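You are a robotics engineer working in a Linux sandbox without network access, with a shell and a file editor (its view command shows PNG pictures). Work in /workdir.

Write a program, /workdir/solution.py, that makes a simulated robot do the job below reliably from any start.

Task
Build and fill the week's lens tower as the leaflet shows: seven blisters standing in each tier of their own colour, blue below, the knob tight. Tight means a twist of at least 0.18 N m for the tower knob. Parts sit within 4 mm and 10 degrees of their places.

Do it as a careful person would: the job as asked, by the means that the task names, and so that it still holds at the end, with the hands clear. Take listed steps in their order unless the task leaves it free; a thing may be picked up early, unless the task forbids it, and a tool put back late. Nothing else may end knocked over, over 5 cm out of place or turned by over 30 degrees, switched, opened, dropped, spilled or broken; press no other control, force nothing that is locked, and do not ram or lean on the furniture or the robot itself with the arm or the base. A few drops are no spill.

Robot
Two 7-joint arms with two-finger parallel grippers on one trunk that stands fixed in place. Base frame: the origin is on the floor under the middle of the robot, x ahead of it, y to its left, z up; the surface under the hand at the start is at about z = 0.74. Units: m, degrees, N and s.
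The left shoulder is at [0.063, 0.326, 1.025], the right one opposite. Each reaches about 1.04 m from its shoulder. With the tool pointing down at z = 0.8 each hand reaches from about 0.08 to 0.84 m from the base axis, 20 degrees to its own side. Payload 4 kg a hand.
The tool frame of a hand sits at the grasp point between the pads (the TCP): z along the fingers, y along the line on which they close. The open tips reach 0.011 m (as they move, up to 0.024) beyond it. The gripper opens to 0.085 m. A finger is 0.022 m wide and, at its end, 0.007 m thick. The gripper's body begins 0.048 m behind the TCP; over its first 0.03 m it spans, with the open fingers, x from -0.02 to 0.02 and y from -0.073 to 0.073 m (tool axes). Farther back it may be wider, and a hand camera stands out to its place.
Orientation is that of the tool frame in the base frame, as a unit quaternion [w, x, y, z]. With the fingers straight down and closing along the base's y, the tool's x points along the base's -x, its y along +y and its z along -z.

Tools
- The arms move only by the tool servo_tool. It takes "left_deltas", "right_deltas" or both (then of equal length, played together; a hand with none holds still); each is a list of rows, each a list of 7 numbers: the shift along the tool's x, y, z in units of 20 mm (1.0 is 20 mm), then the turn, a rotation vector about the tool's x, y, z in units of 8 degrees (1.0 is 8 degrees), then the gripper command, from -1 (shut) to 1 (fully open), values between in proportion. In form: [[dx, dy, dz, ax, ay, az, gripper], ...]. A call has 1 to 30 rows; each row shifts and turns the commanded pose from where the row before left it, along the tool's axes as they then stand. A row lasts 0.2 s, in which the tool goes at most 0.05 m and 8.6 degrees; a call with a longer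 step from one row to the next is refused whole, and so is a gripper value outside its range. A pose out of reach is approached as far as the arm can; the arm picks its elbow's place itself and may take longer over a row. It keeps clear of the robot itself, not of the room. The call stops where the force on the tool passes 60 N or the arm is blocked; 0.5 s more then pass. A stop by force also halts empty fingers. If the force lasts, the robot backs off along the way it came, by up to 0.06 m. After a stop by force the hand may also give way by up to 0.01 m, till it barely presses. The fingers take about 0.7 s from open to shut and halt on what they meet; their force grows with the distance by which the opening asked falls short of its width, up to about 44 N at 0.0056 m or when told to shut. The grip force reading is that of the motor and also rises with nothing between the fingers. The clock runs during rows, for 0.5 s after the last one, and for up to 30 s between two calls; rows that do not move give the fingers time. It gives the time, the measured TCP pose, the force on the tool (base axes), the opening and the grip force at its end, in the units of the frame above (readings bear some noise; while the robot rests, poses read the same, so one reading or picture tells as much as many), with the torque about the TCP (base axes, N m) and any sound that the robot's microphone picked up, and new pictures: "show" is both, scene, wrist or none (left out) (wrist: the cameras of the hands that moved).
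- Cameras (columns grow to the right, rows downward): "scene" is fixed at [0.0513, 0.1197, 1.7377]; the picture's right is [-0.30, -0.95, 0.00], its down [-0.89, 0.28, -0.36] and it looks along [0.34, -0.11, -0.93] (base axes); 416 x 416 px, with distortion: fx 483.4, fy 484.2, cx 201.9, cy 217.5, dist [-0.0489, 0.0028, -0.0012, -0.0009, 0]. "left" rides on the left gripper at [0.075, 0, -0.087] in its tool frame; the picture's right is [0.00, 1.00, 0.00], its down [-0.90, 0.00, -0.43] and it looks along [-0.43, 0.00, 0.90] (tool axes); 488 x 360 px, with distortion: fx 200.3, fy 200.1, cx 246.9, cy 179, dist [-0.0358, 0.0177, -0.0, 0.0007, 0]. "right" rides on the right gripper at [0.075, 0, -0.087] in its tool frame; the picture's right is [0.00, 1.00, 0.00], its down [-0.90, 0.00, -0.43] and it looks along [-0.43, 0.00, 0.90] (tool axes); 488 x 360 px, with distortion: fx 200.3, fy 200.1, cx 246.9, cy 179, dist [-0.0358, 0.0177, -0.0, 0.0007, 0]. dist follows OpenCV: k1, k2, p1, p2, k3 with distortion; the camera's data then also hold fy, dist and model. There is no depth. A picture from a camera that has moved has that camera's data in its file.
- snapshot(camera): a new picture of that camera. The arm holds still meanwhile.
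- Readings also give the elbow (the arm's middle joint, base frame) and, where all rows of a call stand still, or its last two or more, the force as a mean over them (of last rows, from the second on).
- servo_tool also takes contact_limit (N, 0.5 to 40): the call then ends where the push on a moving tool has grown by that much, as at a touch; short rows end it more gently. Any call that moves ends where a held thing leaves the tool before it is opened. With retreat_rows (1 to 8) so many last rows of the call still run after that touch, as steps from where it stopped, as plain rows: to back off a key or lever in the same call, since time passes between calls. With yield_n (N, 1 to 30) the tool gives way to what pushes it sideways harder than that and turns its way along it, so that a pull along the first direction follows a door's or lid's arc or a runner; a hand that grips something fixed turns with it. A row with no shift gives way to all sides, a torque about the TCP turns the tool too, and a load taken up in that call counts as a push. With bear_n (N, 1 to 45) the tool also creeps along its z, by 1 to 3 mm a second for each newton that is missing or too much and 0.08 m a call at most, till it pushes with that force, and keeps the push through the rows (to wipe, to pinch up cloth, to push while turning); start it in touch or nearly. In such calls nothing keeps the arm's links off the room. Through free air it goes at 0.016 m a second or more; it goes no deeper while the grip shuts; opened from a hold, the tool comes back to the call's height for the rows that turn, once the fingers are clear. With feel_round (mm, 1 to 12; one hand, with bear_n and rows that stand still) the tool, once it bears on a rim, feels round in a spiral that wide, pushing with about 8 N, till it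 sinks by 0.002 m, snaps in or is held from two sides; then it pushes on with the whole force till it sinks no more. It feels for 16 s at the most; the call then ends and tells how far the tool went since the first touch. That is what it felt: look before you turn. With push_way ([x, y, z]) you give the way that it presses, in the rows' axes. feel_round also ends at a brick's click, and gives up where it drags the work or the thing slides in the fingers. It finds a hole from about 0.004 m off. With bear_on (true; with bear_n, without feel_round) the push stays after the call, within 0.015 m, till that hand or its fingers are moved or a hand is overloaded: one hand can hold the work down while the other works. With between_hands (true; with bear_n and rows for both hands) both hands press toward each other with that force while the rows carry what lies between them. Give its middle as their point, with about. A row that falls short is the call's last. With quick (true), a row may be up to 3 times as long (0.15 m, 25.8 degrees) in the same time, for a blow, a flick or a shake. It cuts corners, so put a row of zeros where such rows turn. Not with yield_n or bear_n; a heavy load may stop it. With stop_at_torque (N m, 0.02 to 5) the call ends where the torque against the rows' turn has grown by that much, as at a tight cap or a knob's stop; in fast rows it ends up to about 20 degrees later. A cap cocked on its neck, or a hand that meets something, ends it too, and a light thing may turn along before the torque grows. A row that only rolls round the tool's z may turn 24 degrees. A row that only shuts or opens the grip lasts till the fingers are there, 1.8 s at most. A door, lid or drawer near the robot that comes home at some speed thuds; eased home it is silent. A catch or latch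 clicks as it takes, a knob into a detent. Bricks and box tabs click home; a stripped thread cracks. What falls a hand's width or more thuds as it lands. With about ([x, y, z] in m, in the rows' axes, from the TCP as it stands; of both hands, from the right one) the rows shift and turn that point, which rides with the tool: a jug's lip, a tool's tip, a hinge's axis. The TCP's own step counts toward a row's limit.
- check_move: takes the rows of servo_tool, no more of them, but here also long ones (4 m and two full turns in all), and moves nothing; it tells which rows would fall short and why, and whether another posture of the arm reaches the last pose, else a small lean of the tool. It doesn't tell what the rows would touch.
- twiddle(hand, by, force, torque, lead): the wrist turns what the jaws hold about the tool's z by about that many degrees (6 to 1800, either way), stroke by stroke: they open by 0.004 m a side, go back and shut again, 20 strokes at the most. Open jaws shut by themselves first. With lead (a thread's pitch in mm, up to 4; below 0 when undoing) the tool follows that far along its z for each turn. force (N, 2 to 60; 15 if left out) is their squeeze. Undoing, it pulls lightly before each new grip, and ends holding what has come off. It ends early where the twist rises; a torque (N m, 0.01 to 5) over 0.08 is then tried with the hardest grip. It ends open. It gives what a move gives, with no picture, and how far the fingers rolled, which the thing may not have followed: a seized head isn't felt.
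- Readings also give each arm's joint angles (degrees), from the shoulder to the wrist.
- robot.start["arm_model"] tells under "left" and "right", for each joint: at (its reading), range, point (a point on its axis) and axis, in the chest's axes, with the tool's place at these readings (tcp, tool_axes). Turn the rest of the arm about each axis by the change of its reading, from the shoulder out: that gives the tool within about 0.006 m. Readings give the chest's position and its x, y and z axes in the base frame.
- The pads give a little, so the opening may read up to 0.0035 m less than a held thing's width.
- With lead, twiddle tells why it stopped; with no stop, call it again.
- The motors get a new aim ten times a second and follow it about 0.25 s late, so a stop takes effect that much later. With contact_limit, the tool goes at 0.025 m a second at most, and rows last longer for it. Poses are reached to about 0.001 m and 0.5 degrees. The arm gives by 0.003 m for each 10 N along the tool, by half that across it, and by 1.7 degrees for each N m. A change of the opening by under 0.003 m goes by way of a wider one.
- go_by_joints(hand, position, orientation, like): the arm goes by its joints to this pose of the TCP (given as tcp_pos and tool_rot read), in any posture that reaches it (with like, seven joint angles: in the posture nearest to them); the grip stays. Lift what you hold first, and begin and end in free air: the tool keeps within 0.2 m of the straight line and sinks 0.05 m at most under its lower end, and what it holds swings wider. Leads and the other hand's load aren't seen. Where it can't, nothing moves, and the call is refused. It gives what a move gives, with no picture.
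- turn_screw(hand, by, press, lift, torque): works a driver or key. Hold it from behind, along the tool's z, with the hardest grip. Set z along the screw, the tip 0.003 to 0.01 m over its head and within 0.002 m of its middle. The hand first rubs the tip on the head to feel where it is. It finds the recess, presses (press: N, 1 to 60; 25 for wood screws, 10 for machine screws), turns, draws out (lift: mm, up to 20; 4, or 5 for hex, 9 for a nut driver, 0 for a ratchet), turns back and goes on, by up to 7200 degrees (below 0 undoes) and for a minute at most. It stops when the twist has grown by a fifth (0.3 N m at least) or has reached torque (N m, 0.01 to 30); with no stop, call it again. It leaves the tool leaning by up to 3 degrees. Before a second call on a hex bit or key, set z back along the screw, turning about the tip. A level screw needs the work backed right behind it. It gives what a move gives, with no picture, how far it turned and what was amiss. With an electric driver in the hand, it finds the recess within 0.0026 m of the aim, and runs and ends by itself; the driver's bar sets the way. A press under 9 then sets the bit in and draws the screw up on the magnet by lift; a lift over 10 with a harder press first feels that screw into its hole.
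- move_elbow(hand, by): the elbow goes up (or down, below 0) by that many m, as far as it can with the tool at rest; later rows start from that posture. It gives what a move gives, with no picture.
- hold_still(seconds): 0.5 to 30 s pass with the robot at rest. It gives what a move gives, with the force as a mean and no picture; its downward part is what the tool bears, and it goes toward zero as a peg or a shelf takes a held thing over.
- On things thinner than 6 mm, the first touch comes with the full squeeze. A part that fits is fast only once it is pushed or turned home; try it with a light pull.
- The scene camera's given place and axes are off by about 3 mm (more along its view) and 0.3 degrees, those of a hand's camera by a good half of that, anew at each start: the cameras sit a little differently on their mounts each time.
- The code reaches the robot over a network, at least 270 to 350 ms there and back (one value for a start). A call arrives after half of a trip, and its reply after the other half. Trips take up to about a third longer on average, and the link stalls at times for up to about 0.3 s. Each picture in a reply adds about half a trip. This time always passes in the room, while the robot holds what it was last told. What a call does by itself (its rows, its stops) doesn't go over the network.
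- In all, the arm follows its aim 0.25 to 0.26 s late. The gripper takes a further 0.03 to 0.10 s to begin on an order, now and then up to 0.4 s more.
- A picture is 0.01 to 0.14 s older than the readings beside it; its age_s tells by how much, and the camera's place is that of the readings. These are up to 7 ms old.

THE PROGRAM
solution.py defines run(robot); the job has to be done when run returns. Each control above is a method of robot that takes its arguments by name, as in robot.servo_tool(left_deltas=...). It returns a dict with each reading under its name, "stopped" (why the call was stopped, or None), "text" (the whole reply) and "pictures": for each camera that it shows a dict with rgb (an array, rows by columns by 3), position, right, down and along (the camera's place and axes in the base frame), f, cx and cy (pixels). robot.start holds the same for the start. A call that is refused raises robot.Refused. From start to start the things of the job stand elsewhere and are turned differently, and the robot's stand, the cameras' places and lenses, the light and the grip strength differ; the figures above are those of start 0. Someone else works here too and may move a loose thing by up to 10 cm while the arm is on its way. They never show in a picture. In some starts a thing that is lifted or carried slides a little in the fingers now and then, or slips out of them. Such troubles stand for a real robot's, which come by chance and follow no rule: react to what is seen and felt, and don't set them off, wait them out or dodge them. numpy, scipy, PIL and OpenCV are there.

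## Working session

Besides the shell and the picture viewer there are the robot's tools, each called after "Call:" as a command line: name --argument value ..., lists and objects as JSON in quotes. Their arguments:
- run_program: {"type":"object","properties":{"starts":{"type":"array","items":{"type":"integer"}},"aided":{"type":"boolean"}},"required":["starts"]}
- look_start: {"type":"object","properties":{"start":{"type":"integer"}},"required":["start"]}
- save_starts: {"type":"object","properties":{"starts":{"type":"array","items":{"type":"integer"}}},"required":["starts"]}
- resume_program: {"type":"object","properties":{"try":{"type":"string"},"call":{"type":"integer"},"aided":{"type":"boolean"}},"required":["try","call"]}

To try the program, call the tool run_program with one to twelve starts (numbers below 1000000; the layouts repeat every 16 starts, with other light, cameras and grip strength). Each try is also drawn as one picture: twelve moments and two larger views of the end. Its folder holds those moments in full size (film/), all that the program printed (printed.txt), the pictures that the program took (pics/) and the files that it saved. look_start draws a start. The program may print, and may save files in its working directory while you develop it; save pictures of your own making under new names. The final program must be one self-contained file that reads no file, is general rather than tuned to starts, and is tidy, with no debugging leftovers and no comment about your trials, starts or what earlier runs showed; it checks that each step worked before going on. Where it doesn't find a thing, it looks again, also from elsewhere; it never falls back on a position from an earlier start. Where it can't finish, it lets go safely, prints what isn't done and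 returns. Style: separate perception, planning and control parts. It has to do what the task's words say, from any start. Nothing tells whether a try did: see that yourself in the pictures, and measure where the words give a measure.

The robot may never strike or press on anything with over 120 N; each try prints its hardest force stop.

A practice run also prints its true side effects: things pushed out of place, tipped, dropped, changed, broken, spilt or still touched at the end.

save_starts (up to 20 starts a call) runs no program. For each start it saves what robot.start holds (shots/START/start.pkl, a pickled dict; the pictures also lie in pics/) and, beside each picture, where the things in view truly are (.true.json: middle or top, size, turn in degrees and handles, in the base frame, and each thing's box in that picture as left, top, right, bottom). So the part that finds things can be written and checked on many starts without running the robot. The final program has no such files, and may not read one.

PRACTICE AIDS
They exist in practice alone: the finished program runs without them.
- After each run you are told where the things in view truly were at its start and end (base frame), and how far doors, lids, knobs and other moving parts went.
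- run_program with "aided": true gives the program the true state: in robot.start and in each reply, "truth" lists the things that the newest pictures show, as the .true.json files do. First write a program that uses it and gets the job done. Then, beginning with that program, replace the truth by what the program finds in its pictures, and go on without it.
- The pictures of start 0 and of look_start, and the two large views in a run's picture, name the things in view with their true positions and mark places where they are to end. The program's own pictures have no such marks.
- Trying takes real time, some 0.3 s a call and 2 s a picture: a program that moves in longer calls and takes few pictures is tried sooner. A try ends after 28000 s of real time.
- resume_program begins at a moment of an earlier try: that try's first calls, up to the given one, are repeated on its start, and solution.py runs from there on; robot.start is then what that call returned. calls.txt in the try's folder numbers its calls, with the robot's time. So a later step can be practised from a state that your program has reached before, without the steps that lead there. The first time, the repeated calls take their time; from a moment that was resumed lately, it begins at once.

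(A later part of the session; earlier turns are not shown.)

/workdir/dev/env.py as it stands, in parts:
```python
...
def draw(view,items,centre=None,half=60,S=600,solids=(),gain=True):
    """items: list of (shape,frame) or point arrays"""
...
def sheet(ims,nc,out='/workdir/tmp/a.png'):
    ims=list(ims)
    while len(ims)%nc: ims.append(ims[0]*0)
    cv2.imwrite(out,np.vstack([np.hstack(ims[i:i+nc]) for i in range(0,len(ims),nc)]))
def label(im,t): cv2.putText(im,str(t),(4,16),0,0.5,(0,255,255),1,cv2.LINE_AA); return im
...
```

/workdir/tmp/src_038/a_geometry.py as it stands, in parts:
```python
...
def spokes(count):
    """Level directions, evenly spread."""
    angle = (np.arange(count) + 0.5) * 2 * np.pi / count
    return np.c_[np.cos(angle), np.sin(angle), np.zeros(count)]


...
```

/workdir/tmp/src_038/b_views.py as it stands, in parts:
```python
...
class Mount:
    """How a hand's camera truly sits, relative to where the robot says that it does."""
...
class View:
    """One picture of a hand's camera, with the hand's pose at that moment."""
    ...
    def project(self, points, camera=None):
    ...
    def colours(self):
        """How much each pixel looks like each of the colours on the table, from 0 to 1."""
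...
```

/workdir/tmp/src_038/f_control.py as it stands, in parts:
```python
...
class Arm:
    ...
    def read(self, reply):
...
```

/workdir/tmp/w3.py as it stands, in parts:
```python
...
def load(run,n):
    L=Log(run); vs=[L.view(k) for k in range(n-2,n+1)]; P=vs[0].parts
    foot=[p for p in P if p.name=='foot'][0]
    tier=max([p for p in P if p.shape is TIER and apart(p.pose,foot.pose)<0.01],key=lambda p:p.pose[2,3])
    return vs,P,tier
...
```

Call:
run_program --starts '[300,301,302,303,304,305,306,307,308,309,310,311]' --aided false

```text
start 300: the program ran to its end; ended at 1212 s after 627 calls; force stops 0; side effects: none; picture: runs/038_start300/film.png
truly, at the start (base frame, m): tower foot middle [0.521, 0.05, 0.829], turned -90.0 degrees; blue tier middle [0.555, 0.216, 0.765], turned -63.0 degrees; spacer ring middle [0.305, 0.331, 0.761], turned 99.0 degrees; blue lens blister middle [0.426, 0.165, 0.775], turned 0.0 degrees; blue lens blister middle [0.426, 0.217, 0.775], turned 0.0 degrees; blue lens blister middle [0.426, 0.269, 0.775], turned 0.0 degrees; blue lens blister middle [0.426, 0.321, 0.775], turned 0.0 degrees; blue lens blister middle [0.346, 0.191, 0.775], turned 0.0 degrees; blue lens blister middle [0.346, 0.243, 0.775], turned 0.0 degrees; blue lens blister middle [0.346, 0.295, 0.775], turned 0.0 degrees; purple tier middle [0.546, -0.118, 0.765], turned -90.0 degrees; spacer ring middle [0.301, -0.219, 0.761], turned -166.0 degrees; purple lens blister middle [0.426, -0.065, 0.775], turned 180.0 degrees; purple lens blister middle [0.426, -0.117, 0.775], turned 180.0 degrees; purple lens blister middle [0.426, -0.169, 0.775], turned 180.0 degrees; purple lens blister middle [0.426, -0.221, 0.775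], turned 180.0 degrees
truly, at the end (base frame, m): tower foot middle [0.521, 0.05, 0.829], turned -90.0 degrees; blue tier middle [0.521, 0.05, 0.781], turned -86.0 degrees; purple tier middle [0.521, 0.05, 0.841], turned -91.0 degrees; purple lens blister middle [0.496, 0.02, 0.851], turned -129.0 degrees; dust cover middle [0.521, 0.051, 0.892], turned -85.0 degrees; tower knob middle [0.521, 0.05, 0.91], turned 106.0 degrees; folded grey t-shirt middle [0.5, 0.548, 0.769], turned -89.0 degrees; folded grey t-shirt middle [0.507, 0.551, 0.749], turned -91.0 degrees
the blue blister slipped out of the left hand
the purple blister slipped out of the right hand
The tower is built and filled, and the knob is tight.

start 301: the program ran to its end; ended at 1126 s after 567 calls; force stops 0; side effects: none; picture: runs/038_start301/film.png
truly, at the start (base frame, m): tower foot middle [0.521, 0.05, 0.829], turned -90.0 degrees; blue tier middle [0.56, 0.227, 0.765], turned -5.0 degrees; spacer ring middle [0.494, 0.322, 0.761], turned 15.0 degrees; blue lens blister middle [0.426, 0.165, 0.775], turned 0.0 degrees; blue lens blister middle [0.426, 0.217, 0.775], turned 0.0 degrees; blue lens blister middle [0.426, 0.269, 0.775], turned 0.0 degrees; blue lens blister middle [0.426, 0.321, 0.775], turned 0.0 degrees; blue lens blister middle [0.346, 0.191, 0.775], turned 0.0 degrees; blue lens blister middle [0.346, 0.243, 0.775], turned 0.0 degrees; blue lens blister middle [0.346, 0.295, 0.775], turned 0.0 degrees; purple tier middle [0.546, -0.118, 0.765], turned -90.0 degrees; spacer ring middle [0.517, -0.227, 0.761], turned 24.0 degrees; purple lens blister middle [0.426, -0.065, 0.775], turned -180.0 degrees; purple lens blister middle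 [0.426, -0.117, 0.775], turned -180.0 degrees; purple lens blister middle [0.426, -0.169, 0.775], turned -180.0 degrees; purple lens blister middle [0.426, -0.221, 0.775], turned -180.0 degrees
truly, at the end (base frame, m): tower foot middle [0.521, 0.05, 0.829], turned -90.0 degrees; blue tier middle [0.521, 0.05, 0.781], turned -38.0 degrees; purple tier middle [0.521, 0.05, 0.841], turned -92.0 degrees; dust cover middle [0.521, 0.049, 0.892], turned -53.0 degrees; tower knob middle [0.521, 0.05, 0.91], turned -139.0 degrees; folded grey t-shirt middle [0.499, 0.548, 0.769], turned -89.0 degrees; folded grey t-shirt middle [0.506, 0.551, 0.749], turned -91.0 degrees
The tower is built and filled, and the knob is tight.

start 302: the program ran to its end; ended at 1194 s after 584 calls; force stops 0; side effects: none; picture: runs/038_start302/film.png
truly, at the start (base frame, m): tower foot middle [0.521, 0.05, 0.829], turned -90.0 degrees; blue tier middle [0.569, 0.204, 0.765], turned -8.0 degrees; spacer ring middle [0.7, 0.309, 0.753], turned -74.0 degrees; blue lens blister middle [0.426, 0.165, 0.775], turned 0.0 degrees; blue lens blister middle [0.426, 0.217, 0.775], turned 0.0 degrees; blue lens blister middle [0.426, 0.269, 0.775], turned 0.0 degrees; blue lens blister middle [0.426, 0.321, 0.775], turned 0.0 degrees; blue lens blister middle [0.346, 0.191, 0.775], turned 0.0 degrees; blue lens blister middle [0.346, 0.243, 0.775], turned 0.0 degrees; blue lens blister middle [0.346, 0.295, 0.775], turned 0.0 degrees; purple tier middle [0.546, -0.118, 0.765], turned -90.0 degrees; spacer ring middle [0.707, -0.266, 0.753], turned 95.0 degrees; purple lens blister middle [0.426, -0.065, 0.775], turned -180.0 degrees; purple lens blister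 middle [0.426, -0.117, 0.775], turned -180.0 degrees; purple lens blister middle [0.426, -0.169, 0.775], turned -180.0 degrees; purple lens blister middle [0.426, -0.221, 0.775], turned -180.0 degrees
truly, at the end (base frame, m): tower foot middle [0.521, 0.05, 0.829], turned -90.0 degrees; blue tier middle [0.521, 0.051, 0.781], turned -36.0 degrees; purple tier middle [0.521, 0.051, 0.841], turned -89.0 degrees; dust cover middle [0.521, 0.051, 0.892], turned 16.0 degrees; tower knob middle [0.521, 0.05, 0.91], turned -129.0 degrees; folded grey t-shirt middle [0.499, 0.548, 0.769], turned -89.0 degrees; folded grey t-shirt middle [0.506, 0.551, 0.749], turned -91.0 degrees
The tower is built and filled, and the knob is tight.

start 303: the program ran to its end; ended at 1144 s after 581 calls; force stops 0; side effects: none; picture: runs/038_start303/film.png
truly, at the start (base frame, m): tower foot middle [0.471, 0.1, 0.829], turned -90.0 degrees; blue tier middle [0.496, 0.268, 0.765], turned -90.0 degrees; spacer ring middle [0.483, 0.374, 0.761], turned -21.0 degrees; blue lens blister middle [0.376, 0.215, 0.775], turned 0.0 degrees; blue lens blister middle [0.376, 0.267, 0.775], turned 0.0 degrees; blue lens blister middle [0.376, 0.319, 0.775], turned 0.0 degrees; blue lens blister middle [0.376, 0.371, 0.775], turned 0.0 degrees; blue lens blister middle [0.296, 0.241, 0.775], turned 0.0 degrees; blue lens blister middle [0.296, 0.293, 0.775], turned 0.0 degrees; blue lens blister middle [0.296, 0.345, 0.775], turned 0.0 degrees; purple tier middle [0.496, -0.068, 0.765], turned -90.0 degrees; spacer ring middle [0.555, -0.179, 0.761], turned -7.0 degrees; purple lens blister middle [0.376, -0.015, 0.775], turned 180.0 degrees; purple lens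 blister middle [0.376, -0.067, 0.775], turned 180.0 degrees; purple lens blister middle [0.376, -0.119, 0.775], turned 180.0 degrees; purple lens blister middle [0.376, -0.171, 0.775], turned 180.0 degrees
truly, at the end (base frame, m): tower foot middle [0.471, 0.1, 0.829], turned -90.0 degrees; blue tier middle [0.471, 0.1, 0.781], turned -91.0 degrees; purple tier middle [0.471, 0.1, 0.841], turned -90.0 degrees; purple lens blister middle [0.43, 0.1, 0.851], turned -180.0 degrees; purple lens blister middle [0.446, 0.068, 0.851], turned -128.0 degrees; dust cover middle [0.471, 0.1, 0.892], turned -86.0 degrees; tower knob middle [0.471, 0.1, 0.91], turned 169.0 degrees; folded grey t-shirt middle [0.45, 0.598, 0.769], turned -89.0 degrees; folded grey t-shirt middle [0.457, 0.601, 0.749], turned -91.0 degrees
The tower is built and filled, and the knob is tight.

start 304: the program ran to its end; ended at 1250 s after 645 calls; force stops 0; side effects: none; picture: runs/038_start304/film.png
truly, at the start (base frame, m): tower foot middle [0.471, 0.05, 0.829], turned -90.0 degrees; blue tier middle [0.494, 0.257, 0.765], turned -38.0 degrees; spacer ring middle [0.247, 0.346, 0.761], turned 165.0 degrees; blue lens blister middle [0.376, 0.165, 0.775], turned 0.0 degrees; blue lens blister middle [0.376, 0.217, 0.775], turned 0.0 degrees; blue lens blister middle [0.376, 0.269, 0.775], turned 0.0 degrees; blue lens blister middle [0.376, 0.321, 0.775], turned 0.0 degrees; blue lens blister middle [0.296, 0.191, 0.775], turned 0.0 degrees; blue lens blister middle [0.296, 0.243, 0.775], turned 0.0 degrees; blue lens blister middle [0.296, 0.295, 0.775], turned 0.0 degrees; purple tier middle [0.496, -0.118, 0.765], turned -90.0 degrees; spacer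 ring middle [0.314, -0.308, 0.753], turned -132.0 degrees; purple lens blister middle [0.376, -0.065, 0.775], turned -180.0 degrees; purple lens blister middle [0.376, -0.117, 0.775], turned -180.0 degrees; purple lens blister middle [0.376, -0.169, 0.775], turned -180.0 degrees; purple lens blister middle [0.376, -0.221, 0.775], turned -180.0 degrees
truly, at the end (base frame, m): tower foot middle [0.471, 0.051, 0.829], turned -90.0 degrees; blue tier middle [0.471, 0.05, 0.781], turned -42.0 degrees; blue lens blister middle [0.431, 0.053, 0.791], turned 177.0 degrees; blue lens blister middle [0.448, 0.083, 0.791], turned 125.0 degrees; blue lens blister middle [0.482, 0.089, 0.791], turned 74.0 degrees; blue lens blister middle [0.508, 0.065, 0.791], turned 23.0 degrees; purple tier middle [0.471, 0.051, 0.841], turned -90.0 degrees; purple lens blister middle [0.431, 0.052, 0.851], turned 180.0 degrees; purple lens blister middle [0.446, 0.083, 0.851], turned 128.0 degrees; purple lens blister middle [0.48, 0.09, 0.851], turned 77.0 degrees; purple lens blister middle [0.506, 0.068, 0.851], turned 25.0 degrees; dust cover middle [0.471, 0.051, 0.892], turned -86.0 degrees; tower knob middle [0.471, 0.051, 0.91], turned -4.0 degrees; folded grey t-shirt middle [0.449, 0.548, 0.769], turned -89.0 degrees; folded grey t-shirt middle [0.456, 0.551, 0.749], turned -91.0 degrees
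the purple blister slipped out of the right hand
the purple blister slipped out of the right hand
The tower is built and filled, and the knob is tight.

start 305: the program ran to its end; ended at 1207 s after 614 calls; force stops 0; side effects: none; picture: runs/038_start305/film.png
truly, at the start (base frame, m): tower foot middle [0.471, 0.05, 0.829], turned -90.0 degrees; blue tier middle [0.496, 0.218, 0.765], turned -90.0 degrees; spacer ring middle [0.531, 0.33, 0.761], turned -90.0 degrees; blue lens blister middle [0.376, 0.165, 0.775], turned 0.0 degrees; blue lens blister middle [0.376, 0.217, 0.775], turned 0.0 degrees; blue lens blister middle [0.376, 0.269, 0.775], turned 0.0 degrees; blue lens blister middle [0.376, 0.321, 0.775], turned 0.0 degrees; blue lens blister middle [0.296, 0.191, 0.775], turned 0.0 degrees; blue lens blister middle [0.296, 0.243, 0.775], turned 0.0 degrees; blue lens blister middle [0.296, 0.295, 0.775], turned 0.0 degrees; purple tier middle [0.474, -0.131, 0.765], turned -95.0 degrees; spacer ring middle [0.473, -0.261, 0.761], turned -20.0 degrees; purple lens blister middle [0.376, -0.065, 0.775], turned -180.0 degrees; purple lens blister middle [0.376, -0.117, 0.775], turned -180.0 degrees; purple lens blister middle [0.376, -0.169, 0.775], turned -180.0 degrees; purple lens blister middle [0.376, -0.221, 0.775], turned -180.0 degrees
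truly, at the end (base frame, m): tower foot middle [0.471, 0.051, 0.829], turned -90.0 degrees; blue tier middle [0.47, 0.051, 0.781], turned -89.0 degrees; blue lens blister middle [0.431, 0.05, 0.791], turned -179.0 degrees; blue lens blister middle [0.444, 0.081, 0.791], turned 130.0 degrees; purple tier middle [0.471, 0.051, 0.841], turned -90.0 degrees; purple lens blister middle [0.431, 0.051, 0.851], turned 180.0 degrees; purple lens blister middle [0.446, 0.082, 0.851], turned 128.0 degrees; dust cover middle [0.471, 0.05, 0.892], turned -83.0 degrees; tower knob middle [0.471, 0.051, 0.91], turned 105.0 degrees; folded grey t-shirt middle [0.449, 0.548, 0.769], turned -89.0 degrees; folded grey t-shirt middle [0.456, 0.551, 0.749], turned -91.0 degrees
The tower is built and filled, and the knob is tight.

start 306: the program ran to its end; ended at 1189 s after 587 calls; force stops 0; side effects: none; picture: runs/038_start306/film.png
truly, at the start (base frame, m): tower foot middle [0.531, 0.0, 0.829], turned -90.0 degrees; blue tier middle [0.567, 0.184, 0.765], turned 94.0 degrees; spacer ring middle [0.59, 0.28, 0.761], turned -90.0 degrees; blue lens blister middle [0.435, 0.115, 0.775], turned 0.0 degrees; blue lens blister middle [0.435, 0.167, 0.775], turned 0.0 degrees; blue lens blister middle [0.435, 0.219, 0.775], turned 0.0 degrees; blue lens blister middle [0.435, 0.271, 0.775], turned 0.0 degrees; blue lens blister middle [0.355, 0.141, 0.775], turned 0.0 degrees; blue lens blister middle [0.355, 0.193, 0.775], turned 0.0 degrees; blue lens blister middle [0.355, 0.245, 0.775], turned 0.0 degrees; purple tier middle [0.596, -0.36, 0.762], turned -107.0 degrees; spacer ring middle [0.399, -0.333, 0.757], turned 56.0 degrees; purple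 lens blister middle [0.436, -0.115, 0.775], turned -180.0 degrees; purple lens blister middle [0.436, -0.167, 0.775], turned -180.0 degrees; purple lens blister middle [0.436, -0.219, 0.775], turned -180.0 degrees; purple lens blister middle [0.436, -0.271, 0.775], turned -180.0 degrees
truly, at the end (base frame, m): tower foot middle [0.53, 0.0, 0.829], turned -90.0 degrees; blue tier middle [0.53, -0.001, 0.781], turned 64.0 degrees; blue lens blister middle [0.491, 0.0, 0.791], turned -179.0 degrees; purple tier middle [0.531, 0.0, 0.841], turned -91.0 degrees; purple lens blister middle [0.491, 0.0, 0.851], turned -179.0 degrees; dust cover middle [0.531, 0.0, 0.892], turned -85.0 degrees; tower knob middle [0.53, 0.0, 0.91], turned -63.0 degrees; folded grey t-shirt middle [0.499, 0.498, 0.769], turned -89.0 degrees; folded grey t-shirt middle [0.506, 0.501, 0.749], turned -91.0 degrees
The tower is built and filled, and the knob is tight.

start 307: the program ran to its end; ended at 1220 s after 617 calls; force stops 0; side effects: none; picture: runs/038_start307/film.png
truly, at the start (base frame, m): tower foot middle [0.471, 0.0, 0.829], turned -90.0 degrees; blue tier middle [0.518, 0.165, 0.765], turned 83.0 degrees; spacer ring middle [0.462, 0.297, 0.761], turned -177.0 degrees; blue lens blister middle [0.376, 0.115, 0.775], turned 0.0 degrees; blue lens blister middle [0.376, 0.167, 0.775], turned 0.0 degrees; blue lens blister middle [0.376, 0.219, 0.775], turned 0.0 degrees; blue lens blister middle [0.376, 0.271, 0.775], turned 0.0 degrees; blue lens blister middle [0.296, 0.141, 0.775], turned 0.0 degrees; blue lens blister middle [0.296, 0.193, 0.775], turned 0.0 degrees; blue lens blister middle [0.296, 0.245, 0.775], turned 0.0 degrees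; purple tier middle [0.496, -0.168, 0.765], turned -90.0 degrees; spacer ring middle [0.25, -0.307, 0.761], turned 158.0 degrees; purple lens blister middle [0.376, -0.115, 0.775], turned 180.0 degrees; purple lens blister middle [0.376, -0.167, 0.775], turned 180.0 degrees; purple lens blister middle [0.376, -0.219, 0.775], turned 180.0 degrees; purple lens blister middle [0.376, -0.271, 0.775], turned 180.0 degrees
truly, at the end (base frame, m): tower foot middle [0.471, 0.0, 0.829], turned -90.0 degrees; blue tier middle [0.472, 0.0, 0.781], turned 62.0 degrees; blue lens blister middle [0.431, 0.002, 0.791], turned 178.0 degrees; blue lens blister middle [0.448, 0.033, 0.791], turned 127.0 degrees; blue lens blister middle [0.482, 0.039, 0.791], turned 75.0 degrees; purple tier middle [0.471, 0.001, 0.841], turned -89.0 degrees; purple lens blister middle [0.432, 0.0, 0.851], turned -179.0 degrees; dust cover middle [0.472, 0.0, 0.892], turned -86.0 degrees; tower knob middle [0.471, 0.0, 0.91], turned 78.0 degrees; folded grey t-shirt middle [0.45, 0.498, 0.769], turned -89.0 degrees; folded grey t-shirt middle [0.457, 0.501, 0.749], turned -91.0 degrees
the blue blister slipped out of the left hand
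The tower is built and filled, and the knob is tight.

start 308: the program ran to its end; ended at 1221 s after 609 calls; force stops 0; side effects: none; picture: runs/038_start308/film.png
truly, at the start (base frame, m): tower foot middle [0.471, 0.05, 0.829], turned -90.0 degrees; blue tier middle [0.496, 0.218, 0.765], turned -90.0 degrees; spacer ring middle [0.557, 0.332, 0.761], turned -113.0 degrees; blue lens blister middle [0.376, 0.165, 0.775], turned 0.0 degrees; blue lens blister middle [0.376, 0.217, 0.775], turned 0.0 degrees; blue lens blister middle [0.376, 0.269, 0.775], turned 0.0 degrees; blue lens blister middle [0.376, 0.321, 0.775], turned 0.0 degrees; blue lens blister middle [0.296, 0.191, 0.775], turned 0.0 degrees; blue lens blister middle [0.296, 0.243, 0.775], turned 0.0 degrees; blue lens blister middle [0.296, 0.295, 0.775], turned 0.0 degrees; purple tier middle [0.496, -0.118, 0.765], turned -90.0 degrees; spacer ring middle [0.276, -0.282, 0.757], turned -147.0 degrees; purple lens blister middle [0.376, -0.065, 0.775], turned 180.0 degrees; purple lens blister middle [0.376, -0.117, 0.775], turned 180.0 degrees; purple lens blister middle [0.376, -0.169, 0.775], turned 180.0 degrees; purple lens blister middle [0.376, -0.221, 0.775], turned 180.0 degrees
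truly, at the end (base frame, m): tower foot middle [0.47, 0.05, 0.829], turned -90.0 degrees; blue tier middle [0.47, 0.05, 0.781], turned -90.0 degrees; purple tier middle [0.47, 0.05, 0.841], turned -90.0 degrees; purple lens blister middle [0.431, 0.05, 0.851], turned -180.0 degrees; purple lens blister middle [0.445, 0.019, 0.851], turned -129.0 degrees; dust cover middle [0.47, 0.05, 0.892], turned 87.0 degrees; tower knob middle [0.47, 0.05, 0.91], turned -37.0 degrees; folded grey t-shirt middle [0.45, 0.548, 0.769], turned -89.0 degrees; folded grey t-shirt middle [0.457, 0.551, 0.749], turned -91.0 degrees
The tower is built and filled, and the knob is tight.

start 309: the program ran to its end; ended at 1230 s after 641 calls; force stops 0; side effects: none; picture: runs/038_start309/film.png
truly, at the start (base frame, m): tower foot middle [0.521, 0.0, 0.829], turned -90.0 degrees; blue tier middle [0.546, 0.168, 0.765], turned -90.0 degrees; spacer ring middle [0.51, 0.279, 0.761], turned -122.0 degrees; blue lens blister middle [0.426, 0.115, 0.775], turned 0.0 degrees; blue lens blister middle [0.426, 0.167, 0.775], turned 0.0 degrees; blue lens blister middle [0.426, 0.219, 0.775], turned 0.0 degrees; blue lens blister middle [0.426, 0.271, 0.775], turned 0.0 degrees; blue lens blister middle [0.346, 0.141, 0.775], turned 0.0 degrees; blue lens blister middle [0.346, 0.193, 0.775], turned 0.0 degrees; blue lens blister middle [0.346, 0.245, 0.775], turned 0.0 degrees; purple tier middle [0.548, -0.25, 0.765], turned -90.0 degrees; spacer ring middle [0.423, -0.35, 0.753], turned -97.0 degrees; purple lens blister middle [0.426, -0.115, 0.775], turned -180.0 degrees; purple lens blister middle [0.426, -0.167, 0.775], turned -180.0 degrees; purple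 lens blister middle [0.426, -0.219, 0.775], turned -180.0 degrees; purple lens blister middle [0.426, -0.271, 0.775], turned -180.0 degrees
truly, at the end (base frame, m): tower foot middle [0.521, 0.0, 0.829], turned -90.0 degrees; blue tier middle [0.52, 0.0, 0.781], turned -90.0 degrees; blue lens blister middle [0.496, 0.031, 0.791], turned 129.0 degrees; blue lens blister middle [0.529, 0.039, 0.791], turned 77.0 degrees; blue lens blister middle [0.556, 0.018, 0.791], turned 27.0 degrees; purple tier middle [0.521, 0.0, 0.841], turned -90.0 degrees; purple lens blister middle [0.481, 0.0, 0.851], turned 179.0 degrees; purple lens blister middle [0.497, 0.031, 0.851], turned 128.0 degrees; purple lens blister middle [0.531, 0.039, 0.851], turned 77.0 degrees; purple lens blister middle [0.558, 0.017, 0.851], turned 25.0 degrees; dust cover middle [0.521, 0.0, 0.892], turned 106.0 degrees; tower knob middle [0.521, 0.0, 0.91], turned 79.0 degrees; folded grey t-shirt middle [0.499, 0.498, 0.769], turned -89.0 degrees; folded grey t-shirt middle [0.506, 0.501, 0.749], turned -91.0 degrees
The tower is built and filled, and the knob is tight.

start 310: the program ran to its end; ended at 1180 s after 613 calls; force stops 0; side effects: none; picture: runs/038_start310/film.png
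truly, at the start (base frame, m): tower foot middle [0.471, 0.05, 0.829], turned -90.0 degrees; blue tier middle [0.496, 0.267, 0.765], turned -74.0 degrees; spacer ring middle [0.305, 0.331, 0.761], turned 19.0 degrees; blue lens blister middle [0.376, 0.165, 0.775], turned 0.0 degrees; blue lens blister middle [0.376, 0.217, 0.775], turned 0.0 degrees; blue lens blister middle [0.376, 0.269, 0.775], turned 0.0 degrees; blue lens blister middle [0.376, 0.321, 0.775], turned 0.0 degrees; blue lens blister middle [0.296, 0.191, 0.775], turned 0.0 degrees; blue lens blister middle [0.296, 0.243, 0.775], turned 0.0 degrees; blue lens blister middle [0.296, 0.295, 0.775], turned 0.0 degrees; purple tier middle [0.496, -0.118, 0.765], turned -90.0 degrees; spacer ring middle [0.56, -0.264, 0.761], turned 96.0 degrees; purple lens blister middle [0.376, -0.065, 0.775], turned 180.0 degrees; purple lens blister middle [0.376, -0.117, 0.775], turned 180.0 degrees; purple lens blister middle [0.376, -0.169, 0.775], turned 180.0 degrees; purple lens blister middle [0.376, -0.221, 0.775], turned 180.0 degrees
truly, at the end (base frame, m): tower foot middle [0.471, 0.05, 0.829], turned -90.0 degrees; blue tier middle [0.471, 0.05, 0.781], turned -92.0 degrees; purple tier middle [0.471, 0.05, 0.841], turned -90.0 degrees; purple lens blister middle [0.431, 0.051, 0.851], turned 180.0 degrees; dust cover middle [0.471, 0.05, 0.892], turned -85.0 degrees; tower knob middle [0.471, 0.05, 0.91], turned 104.0 degrees; folded grey t-shirt middle [0.45, 0.548, 0.769], turned -89.0 degrees; folded grey t-shirt middle [0.457, 0.551, 0.749], turned -91.0 degrees
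The tower is built and filled, and the knob is tight.

start 311: the program ran to its end; ended at 1192 s after 592 calls; force stops 0; side effects: none; picture: runs/038_start311/film.png
truly, at the start (base frame, m): tower foot middle [0.471, 0.05, 0.829], turned -90.0 degrees; blue tier middle [0.511, 0.227, 0.765], turned -70.0 degrees; spacer ring middle [0.484, 0.343, 0.761], turned 141.0 degrees; blue lens blister middle [0.376, 0.165, 0.775], turned 0.0 degrees; blue lens blister middle [0.376, 0.217, 0.775], turned 0.0 degrees; blue lens blister middle [0.376, 0.269, 0.775], turned 0.0 degrees; blue lens blister middle [0.376, 0.321, 0.775], turned 0.0 degrees; blue lens blister middle [0.296, 0.191, 0.775], turned 0.0 degrees; blue lens blister middle [0.296, 0.243, 0.775], turned 0.0 degrees; blue lens blister middle [0.296, 0.295, 0.775], turned 0.0 degrees; purple tier middle [0.496, -0.118, 0.765], turned -90.0 degrees; spacer ring middle [0.268, -0.282, 0.757], turned -19.0 degrees; purple lens blister middle [0.376, -0.065, 0.775], turned -180.0 degrees; purple lens blister middle [0.376, -0.117, 0.775], turned -180.0 degrees; purple lens blister middle [0.376, -0.169, 0.775], turned -180.0 degrees; purple lens blister middle [0.376, -0.221, 0.775], turned -180.0 degrees
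truly, at the end (base frame, m): tower foot middle [0.471, 0.05, 0.829], turned -90.0 degrees; blue tier middle [0.471, 0.05, 0.781], turned -90.0 degrees; blue lens blister middle [0.48, 0.012, 0.791], turned -77.0 degrees; blue lens blister middle [0.446, 0.019, 0.791], turned -129.0 degrees; blue lens blister middle [0.431, 0.051, 0.791], turned 180.0 degrees; purple tier middle [0.471, 0.05, 0.841], turned -89.0 degrees; purple lens blister middle [0.481, 0.011, 0.851], turned -76.0 degrees; purple lens blister middle [0.446, 0.018, 0.851], turned -127.0 degrees; purple lens blister middle [0.431, 0.05, 0.851], turned -179.0 degrees; dust cover middle [0.471, 0.051, 0.892], turned 179.0 degrees; tower knob middle [0.471, 0.05, 0.91], turned 127.0 degrees; folded grey t-shirt middle [0.449, 0.548, 0.769], turned -89.0 degrees; folded grey t-shirt middle [0.456, 0.551, 0.749], turned -91.0 degrees
The tower is built and filled, and the knob is tight.
```

```bash
cd /workdir && ls runs/038_start300 runs/038_start300/film && tail -22 runs/038_start300/calls.txt | cut -c1-330; for s in $(seq 300 311); do echo $s $(grep -i twiddle runs/038_start$s/calls.txt | tail -1 | cut -c1-260); done
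```

```text
runs/038_start300:
calls.txt
film
film.png
pics
printed.txt
solution.py

runs/038_start300/film:
00_0s.png
01_35s.png
02_87s.png
03_134s.png
04_191s.png
05_266s.png
06_414s.png
07_569s.png
08_712s.png
09_833s.png
10_1052s.png
11_1212s.png
606 1052.6 s servo_tool
607 1053.8 s servo_tool
608 1055.6 s servo_tool
609 1056.6 s servo_tool
610 1057.6 s servo_tool
611 1119.0 s twiddle
612 1120.0 s servo_tool
613 1180.3 s twiddle
614 1181.3 s servo_tool
615 1182.3 s servo_tool
616 1183.3 s servo_tool
617 1184.3 s servo_tool
618 1185.3 s servo_tool
619 1197.9 s twiddle
620 1199.1 s servo_tool
621 1200.3 s servo_tool
622 1204.6 s go_by_joints
623 1205.3 s check_move
624 1208.3 s servo_tool
625 1208.6 s snapshot
626 1209.1 s check_move
627 1212.1 s servo_tool
300 619 1197.9 s twiddle
301 559 1111.8 s twiddle
302 576 1178.7 s twiddle
303 573 1130.6 s twiddle
304 637 1234.0 s twiddle
305 606 1192.6 s twiddle
306 579 1171.6 s twiddle
307 609 1203.5 s twiddle
308 601 1204.3 s twiddle
309 633 1214.1 s twiddle
310 605 1165.5 s twiddle
311 584 1174.6 s twiddle
```

View /workdir/runs/038_start304/film.png

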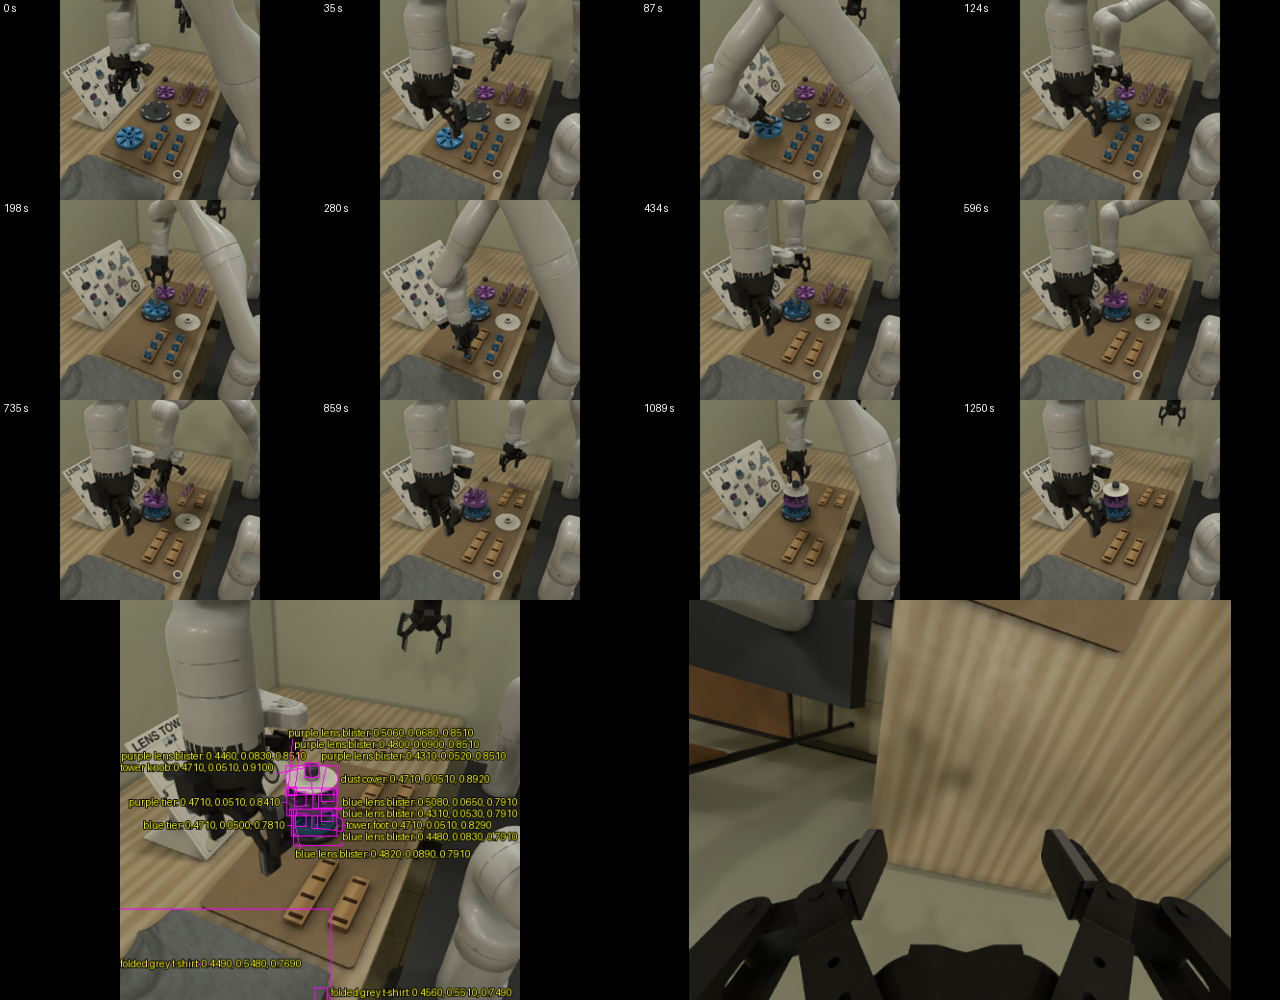

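```bash
cd /workdir && ls runs/038_start300/pics | head -12; ls runs/038_start300/pics | wc -l; cat runs/038_start300/pics/$(ls runs/038_start300/pics | grep json | tail -1) | head -c 700; echo; cat dev/verify.py | head -40
```

```text
000_left.json
000_left.png
000_right.json
000_right.png
000_scene.json
000_scene.png
004_left.json
004_left.png
008_left.json
008_left.png
016_right.json
016_right.png
222
{"position": [0.4429, 0.0037, 1.0653], "right": [-0.4928, 0.8701, -0.0066], "down": [0.608, 0.3498, 0.7127], "along": [0.6224, 0.3472, -0.7015], "f": 200.3, "cx": 246.9, "cy": 179.0, "fy": 200.1, "dist": [-0.0358, 0.0177, -0.0, 0.0007, 0], "model": "radial", "age_s": 0.049}
import sys,glob,pickle,numpy as np
def wrap(a,p=360): return (a+p/2)%p-p/2
for d in sorted(glob.glob('/workdir/runs/%s_*'%sys.argv[1])):
    L=pickle.load(open(d+'/log.pkl','rb')); last={}; slots={}; fmax=0
    for e in L:
        r=e.get('reply',{})
        for s in('left','right'):
            if s+'_ft_force' in r: fmax=max(fmax,np.linalg.norm(r[s+'_ft_force']))
        if not e.get('pics'): continue
        T=r.get('truth',[])
        for t in T:
            if 'blister' not in t['name'] and 'centre' in t:
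                n=t['name']+(str(int(t['centre'][2]>.84)) if 'spacer' in t['name'] and t['centre'][2]>.8 else '')
                last[n]=t
        f=last.get('tower foot')
        for t in T:
            if 'blister' in t['name'] and f:
                c=np.array(t['centre']); o=c[:2]-f['centre'][:2]; col=t['name'].split()[0]
                if np.hypot(*o)<.06 and abs(c[2]-{'blue':.791,'purple':.851}[col])<.014:
                    a=np.degrees(np.arctan2(o[1],o[0]))-f['yaw']-90-180; k=int(np.round(a/(360/7)))%7
                    ang=np.radians(f['yaw']+90+180+k*360/7); seat=.04*np.array([np.cos(ang),np.sin(ang)])
                    slots[col,k]=(np.hypot(*(o-seat))*1e3,(c[2]-{'blue':.791,'purple':.851}[col])*1e3,wrap(t['yaw']-np.degrees(ang)),t.get('tilt',0))
    S=np.array(list(slots.values())) if slots else np.zeros((1,4)); f=last['tower foot']
    print(d[-8:],'n',[sum(k[0]==c for k in slots) for c in('blue','purple')],'max xy,z,yaw,tilt',np.abs(S).max(0).round(1),'F %.0f'%fmax,
      [(n[:8],round(last[n]['centre'][2]*1e3),round(np.hypot(*(np.array(last[n]['centre'][:2])-f['centre'][:2]))*1e3,1)) for n in ('spacer ring0','spacer ring1','dust cover','tower knob') if n in last],
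      [round(wrap(last[n]['yaw']-f['yaw'],360/7)) for n in('blue tier','purple tier') if n in last])
```

```bash
cd /workdir && cat > tmp/fin.py <<'E'
exec(open('/workdir/dev/env.py').read())
import json
feet={300:(.521,.05),301:(.521,.05),302:(.521,.05),303:(.471,.1),304:(.471,.051),305:(.471,.051),306:(.53,0),307:(.471,0),308:(.47,.05),309:(.521,0),310:(.471,.05),311:(.471,.05)}
ims=[];ends=[]
for s,(x,y) in feet.items():
    fs=sorted(glob.glob(f'/workdir/runs/038_start{s}/pics/*.png'),key=lambda f:int(os.path.basename(f).split('_')[0]))[3:]
    tops=[]
    for f in fs:
        p=json.load(open(f[:-3]+'json')); e=np.array(p['position'])
        if np.hypot(e[0]-x,e[1]-y)<.02 and e[2]<1.17:
            v=View({**p,'rgb':cv2.imread(f)[:,:,::-1]},.085,Mount()); 
            c=v.project(np.array([x,y,.83])+spokes(40)*.04).round().astype(int)
            col={k:v.colours[k][c[:,1],c[:,0]].mean() for k in('blue','purple','white')}
            tops.append((os.path.basename(f),max(col,key=col.get),v))
    for colour,z in(('blue',.79),('purple',.85)):
        T=[t for t in tops if t[1]==colour]
        n,_,v=T[-1]
        ims.append(label(draw(v,[np.array([x+1,y,z])],(x,y,z),72,250),f'{s} {n[:-4]}'))
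    f=sorted(glob.glob(f'/workdir/runs/038_start{s}/film/*.png'))[-1]
    ends.append(label(cv2.resize(cv2.imread(f),(380,380)),s))
sheet(ims,6); sheet(ends,4,'/workdir/tmp/b.png')
E
python tmp/fin.py
```

```text
(no output)
```

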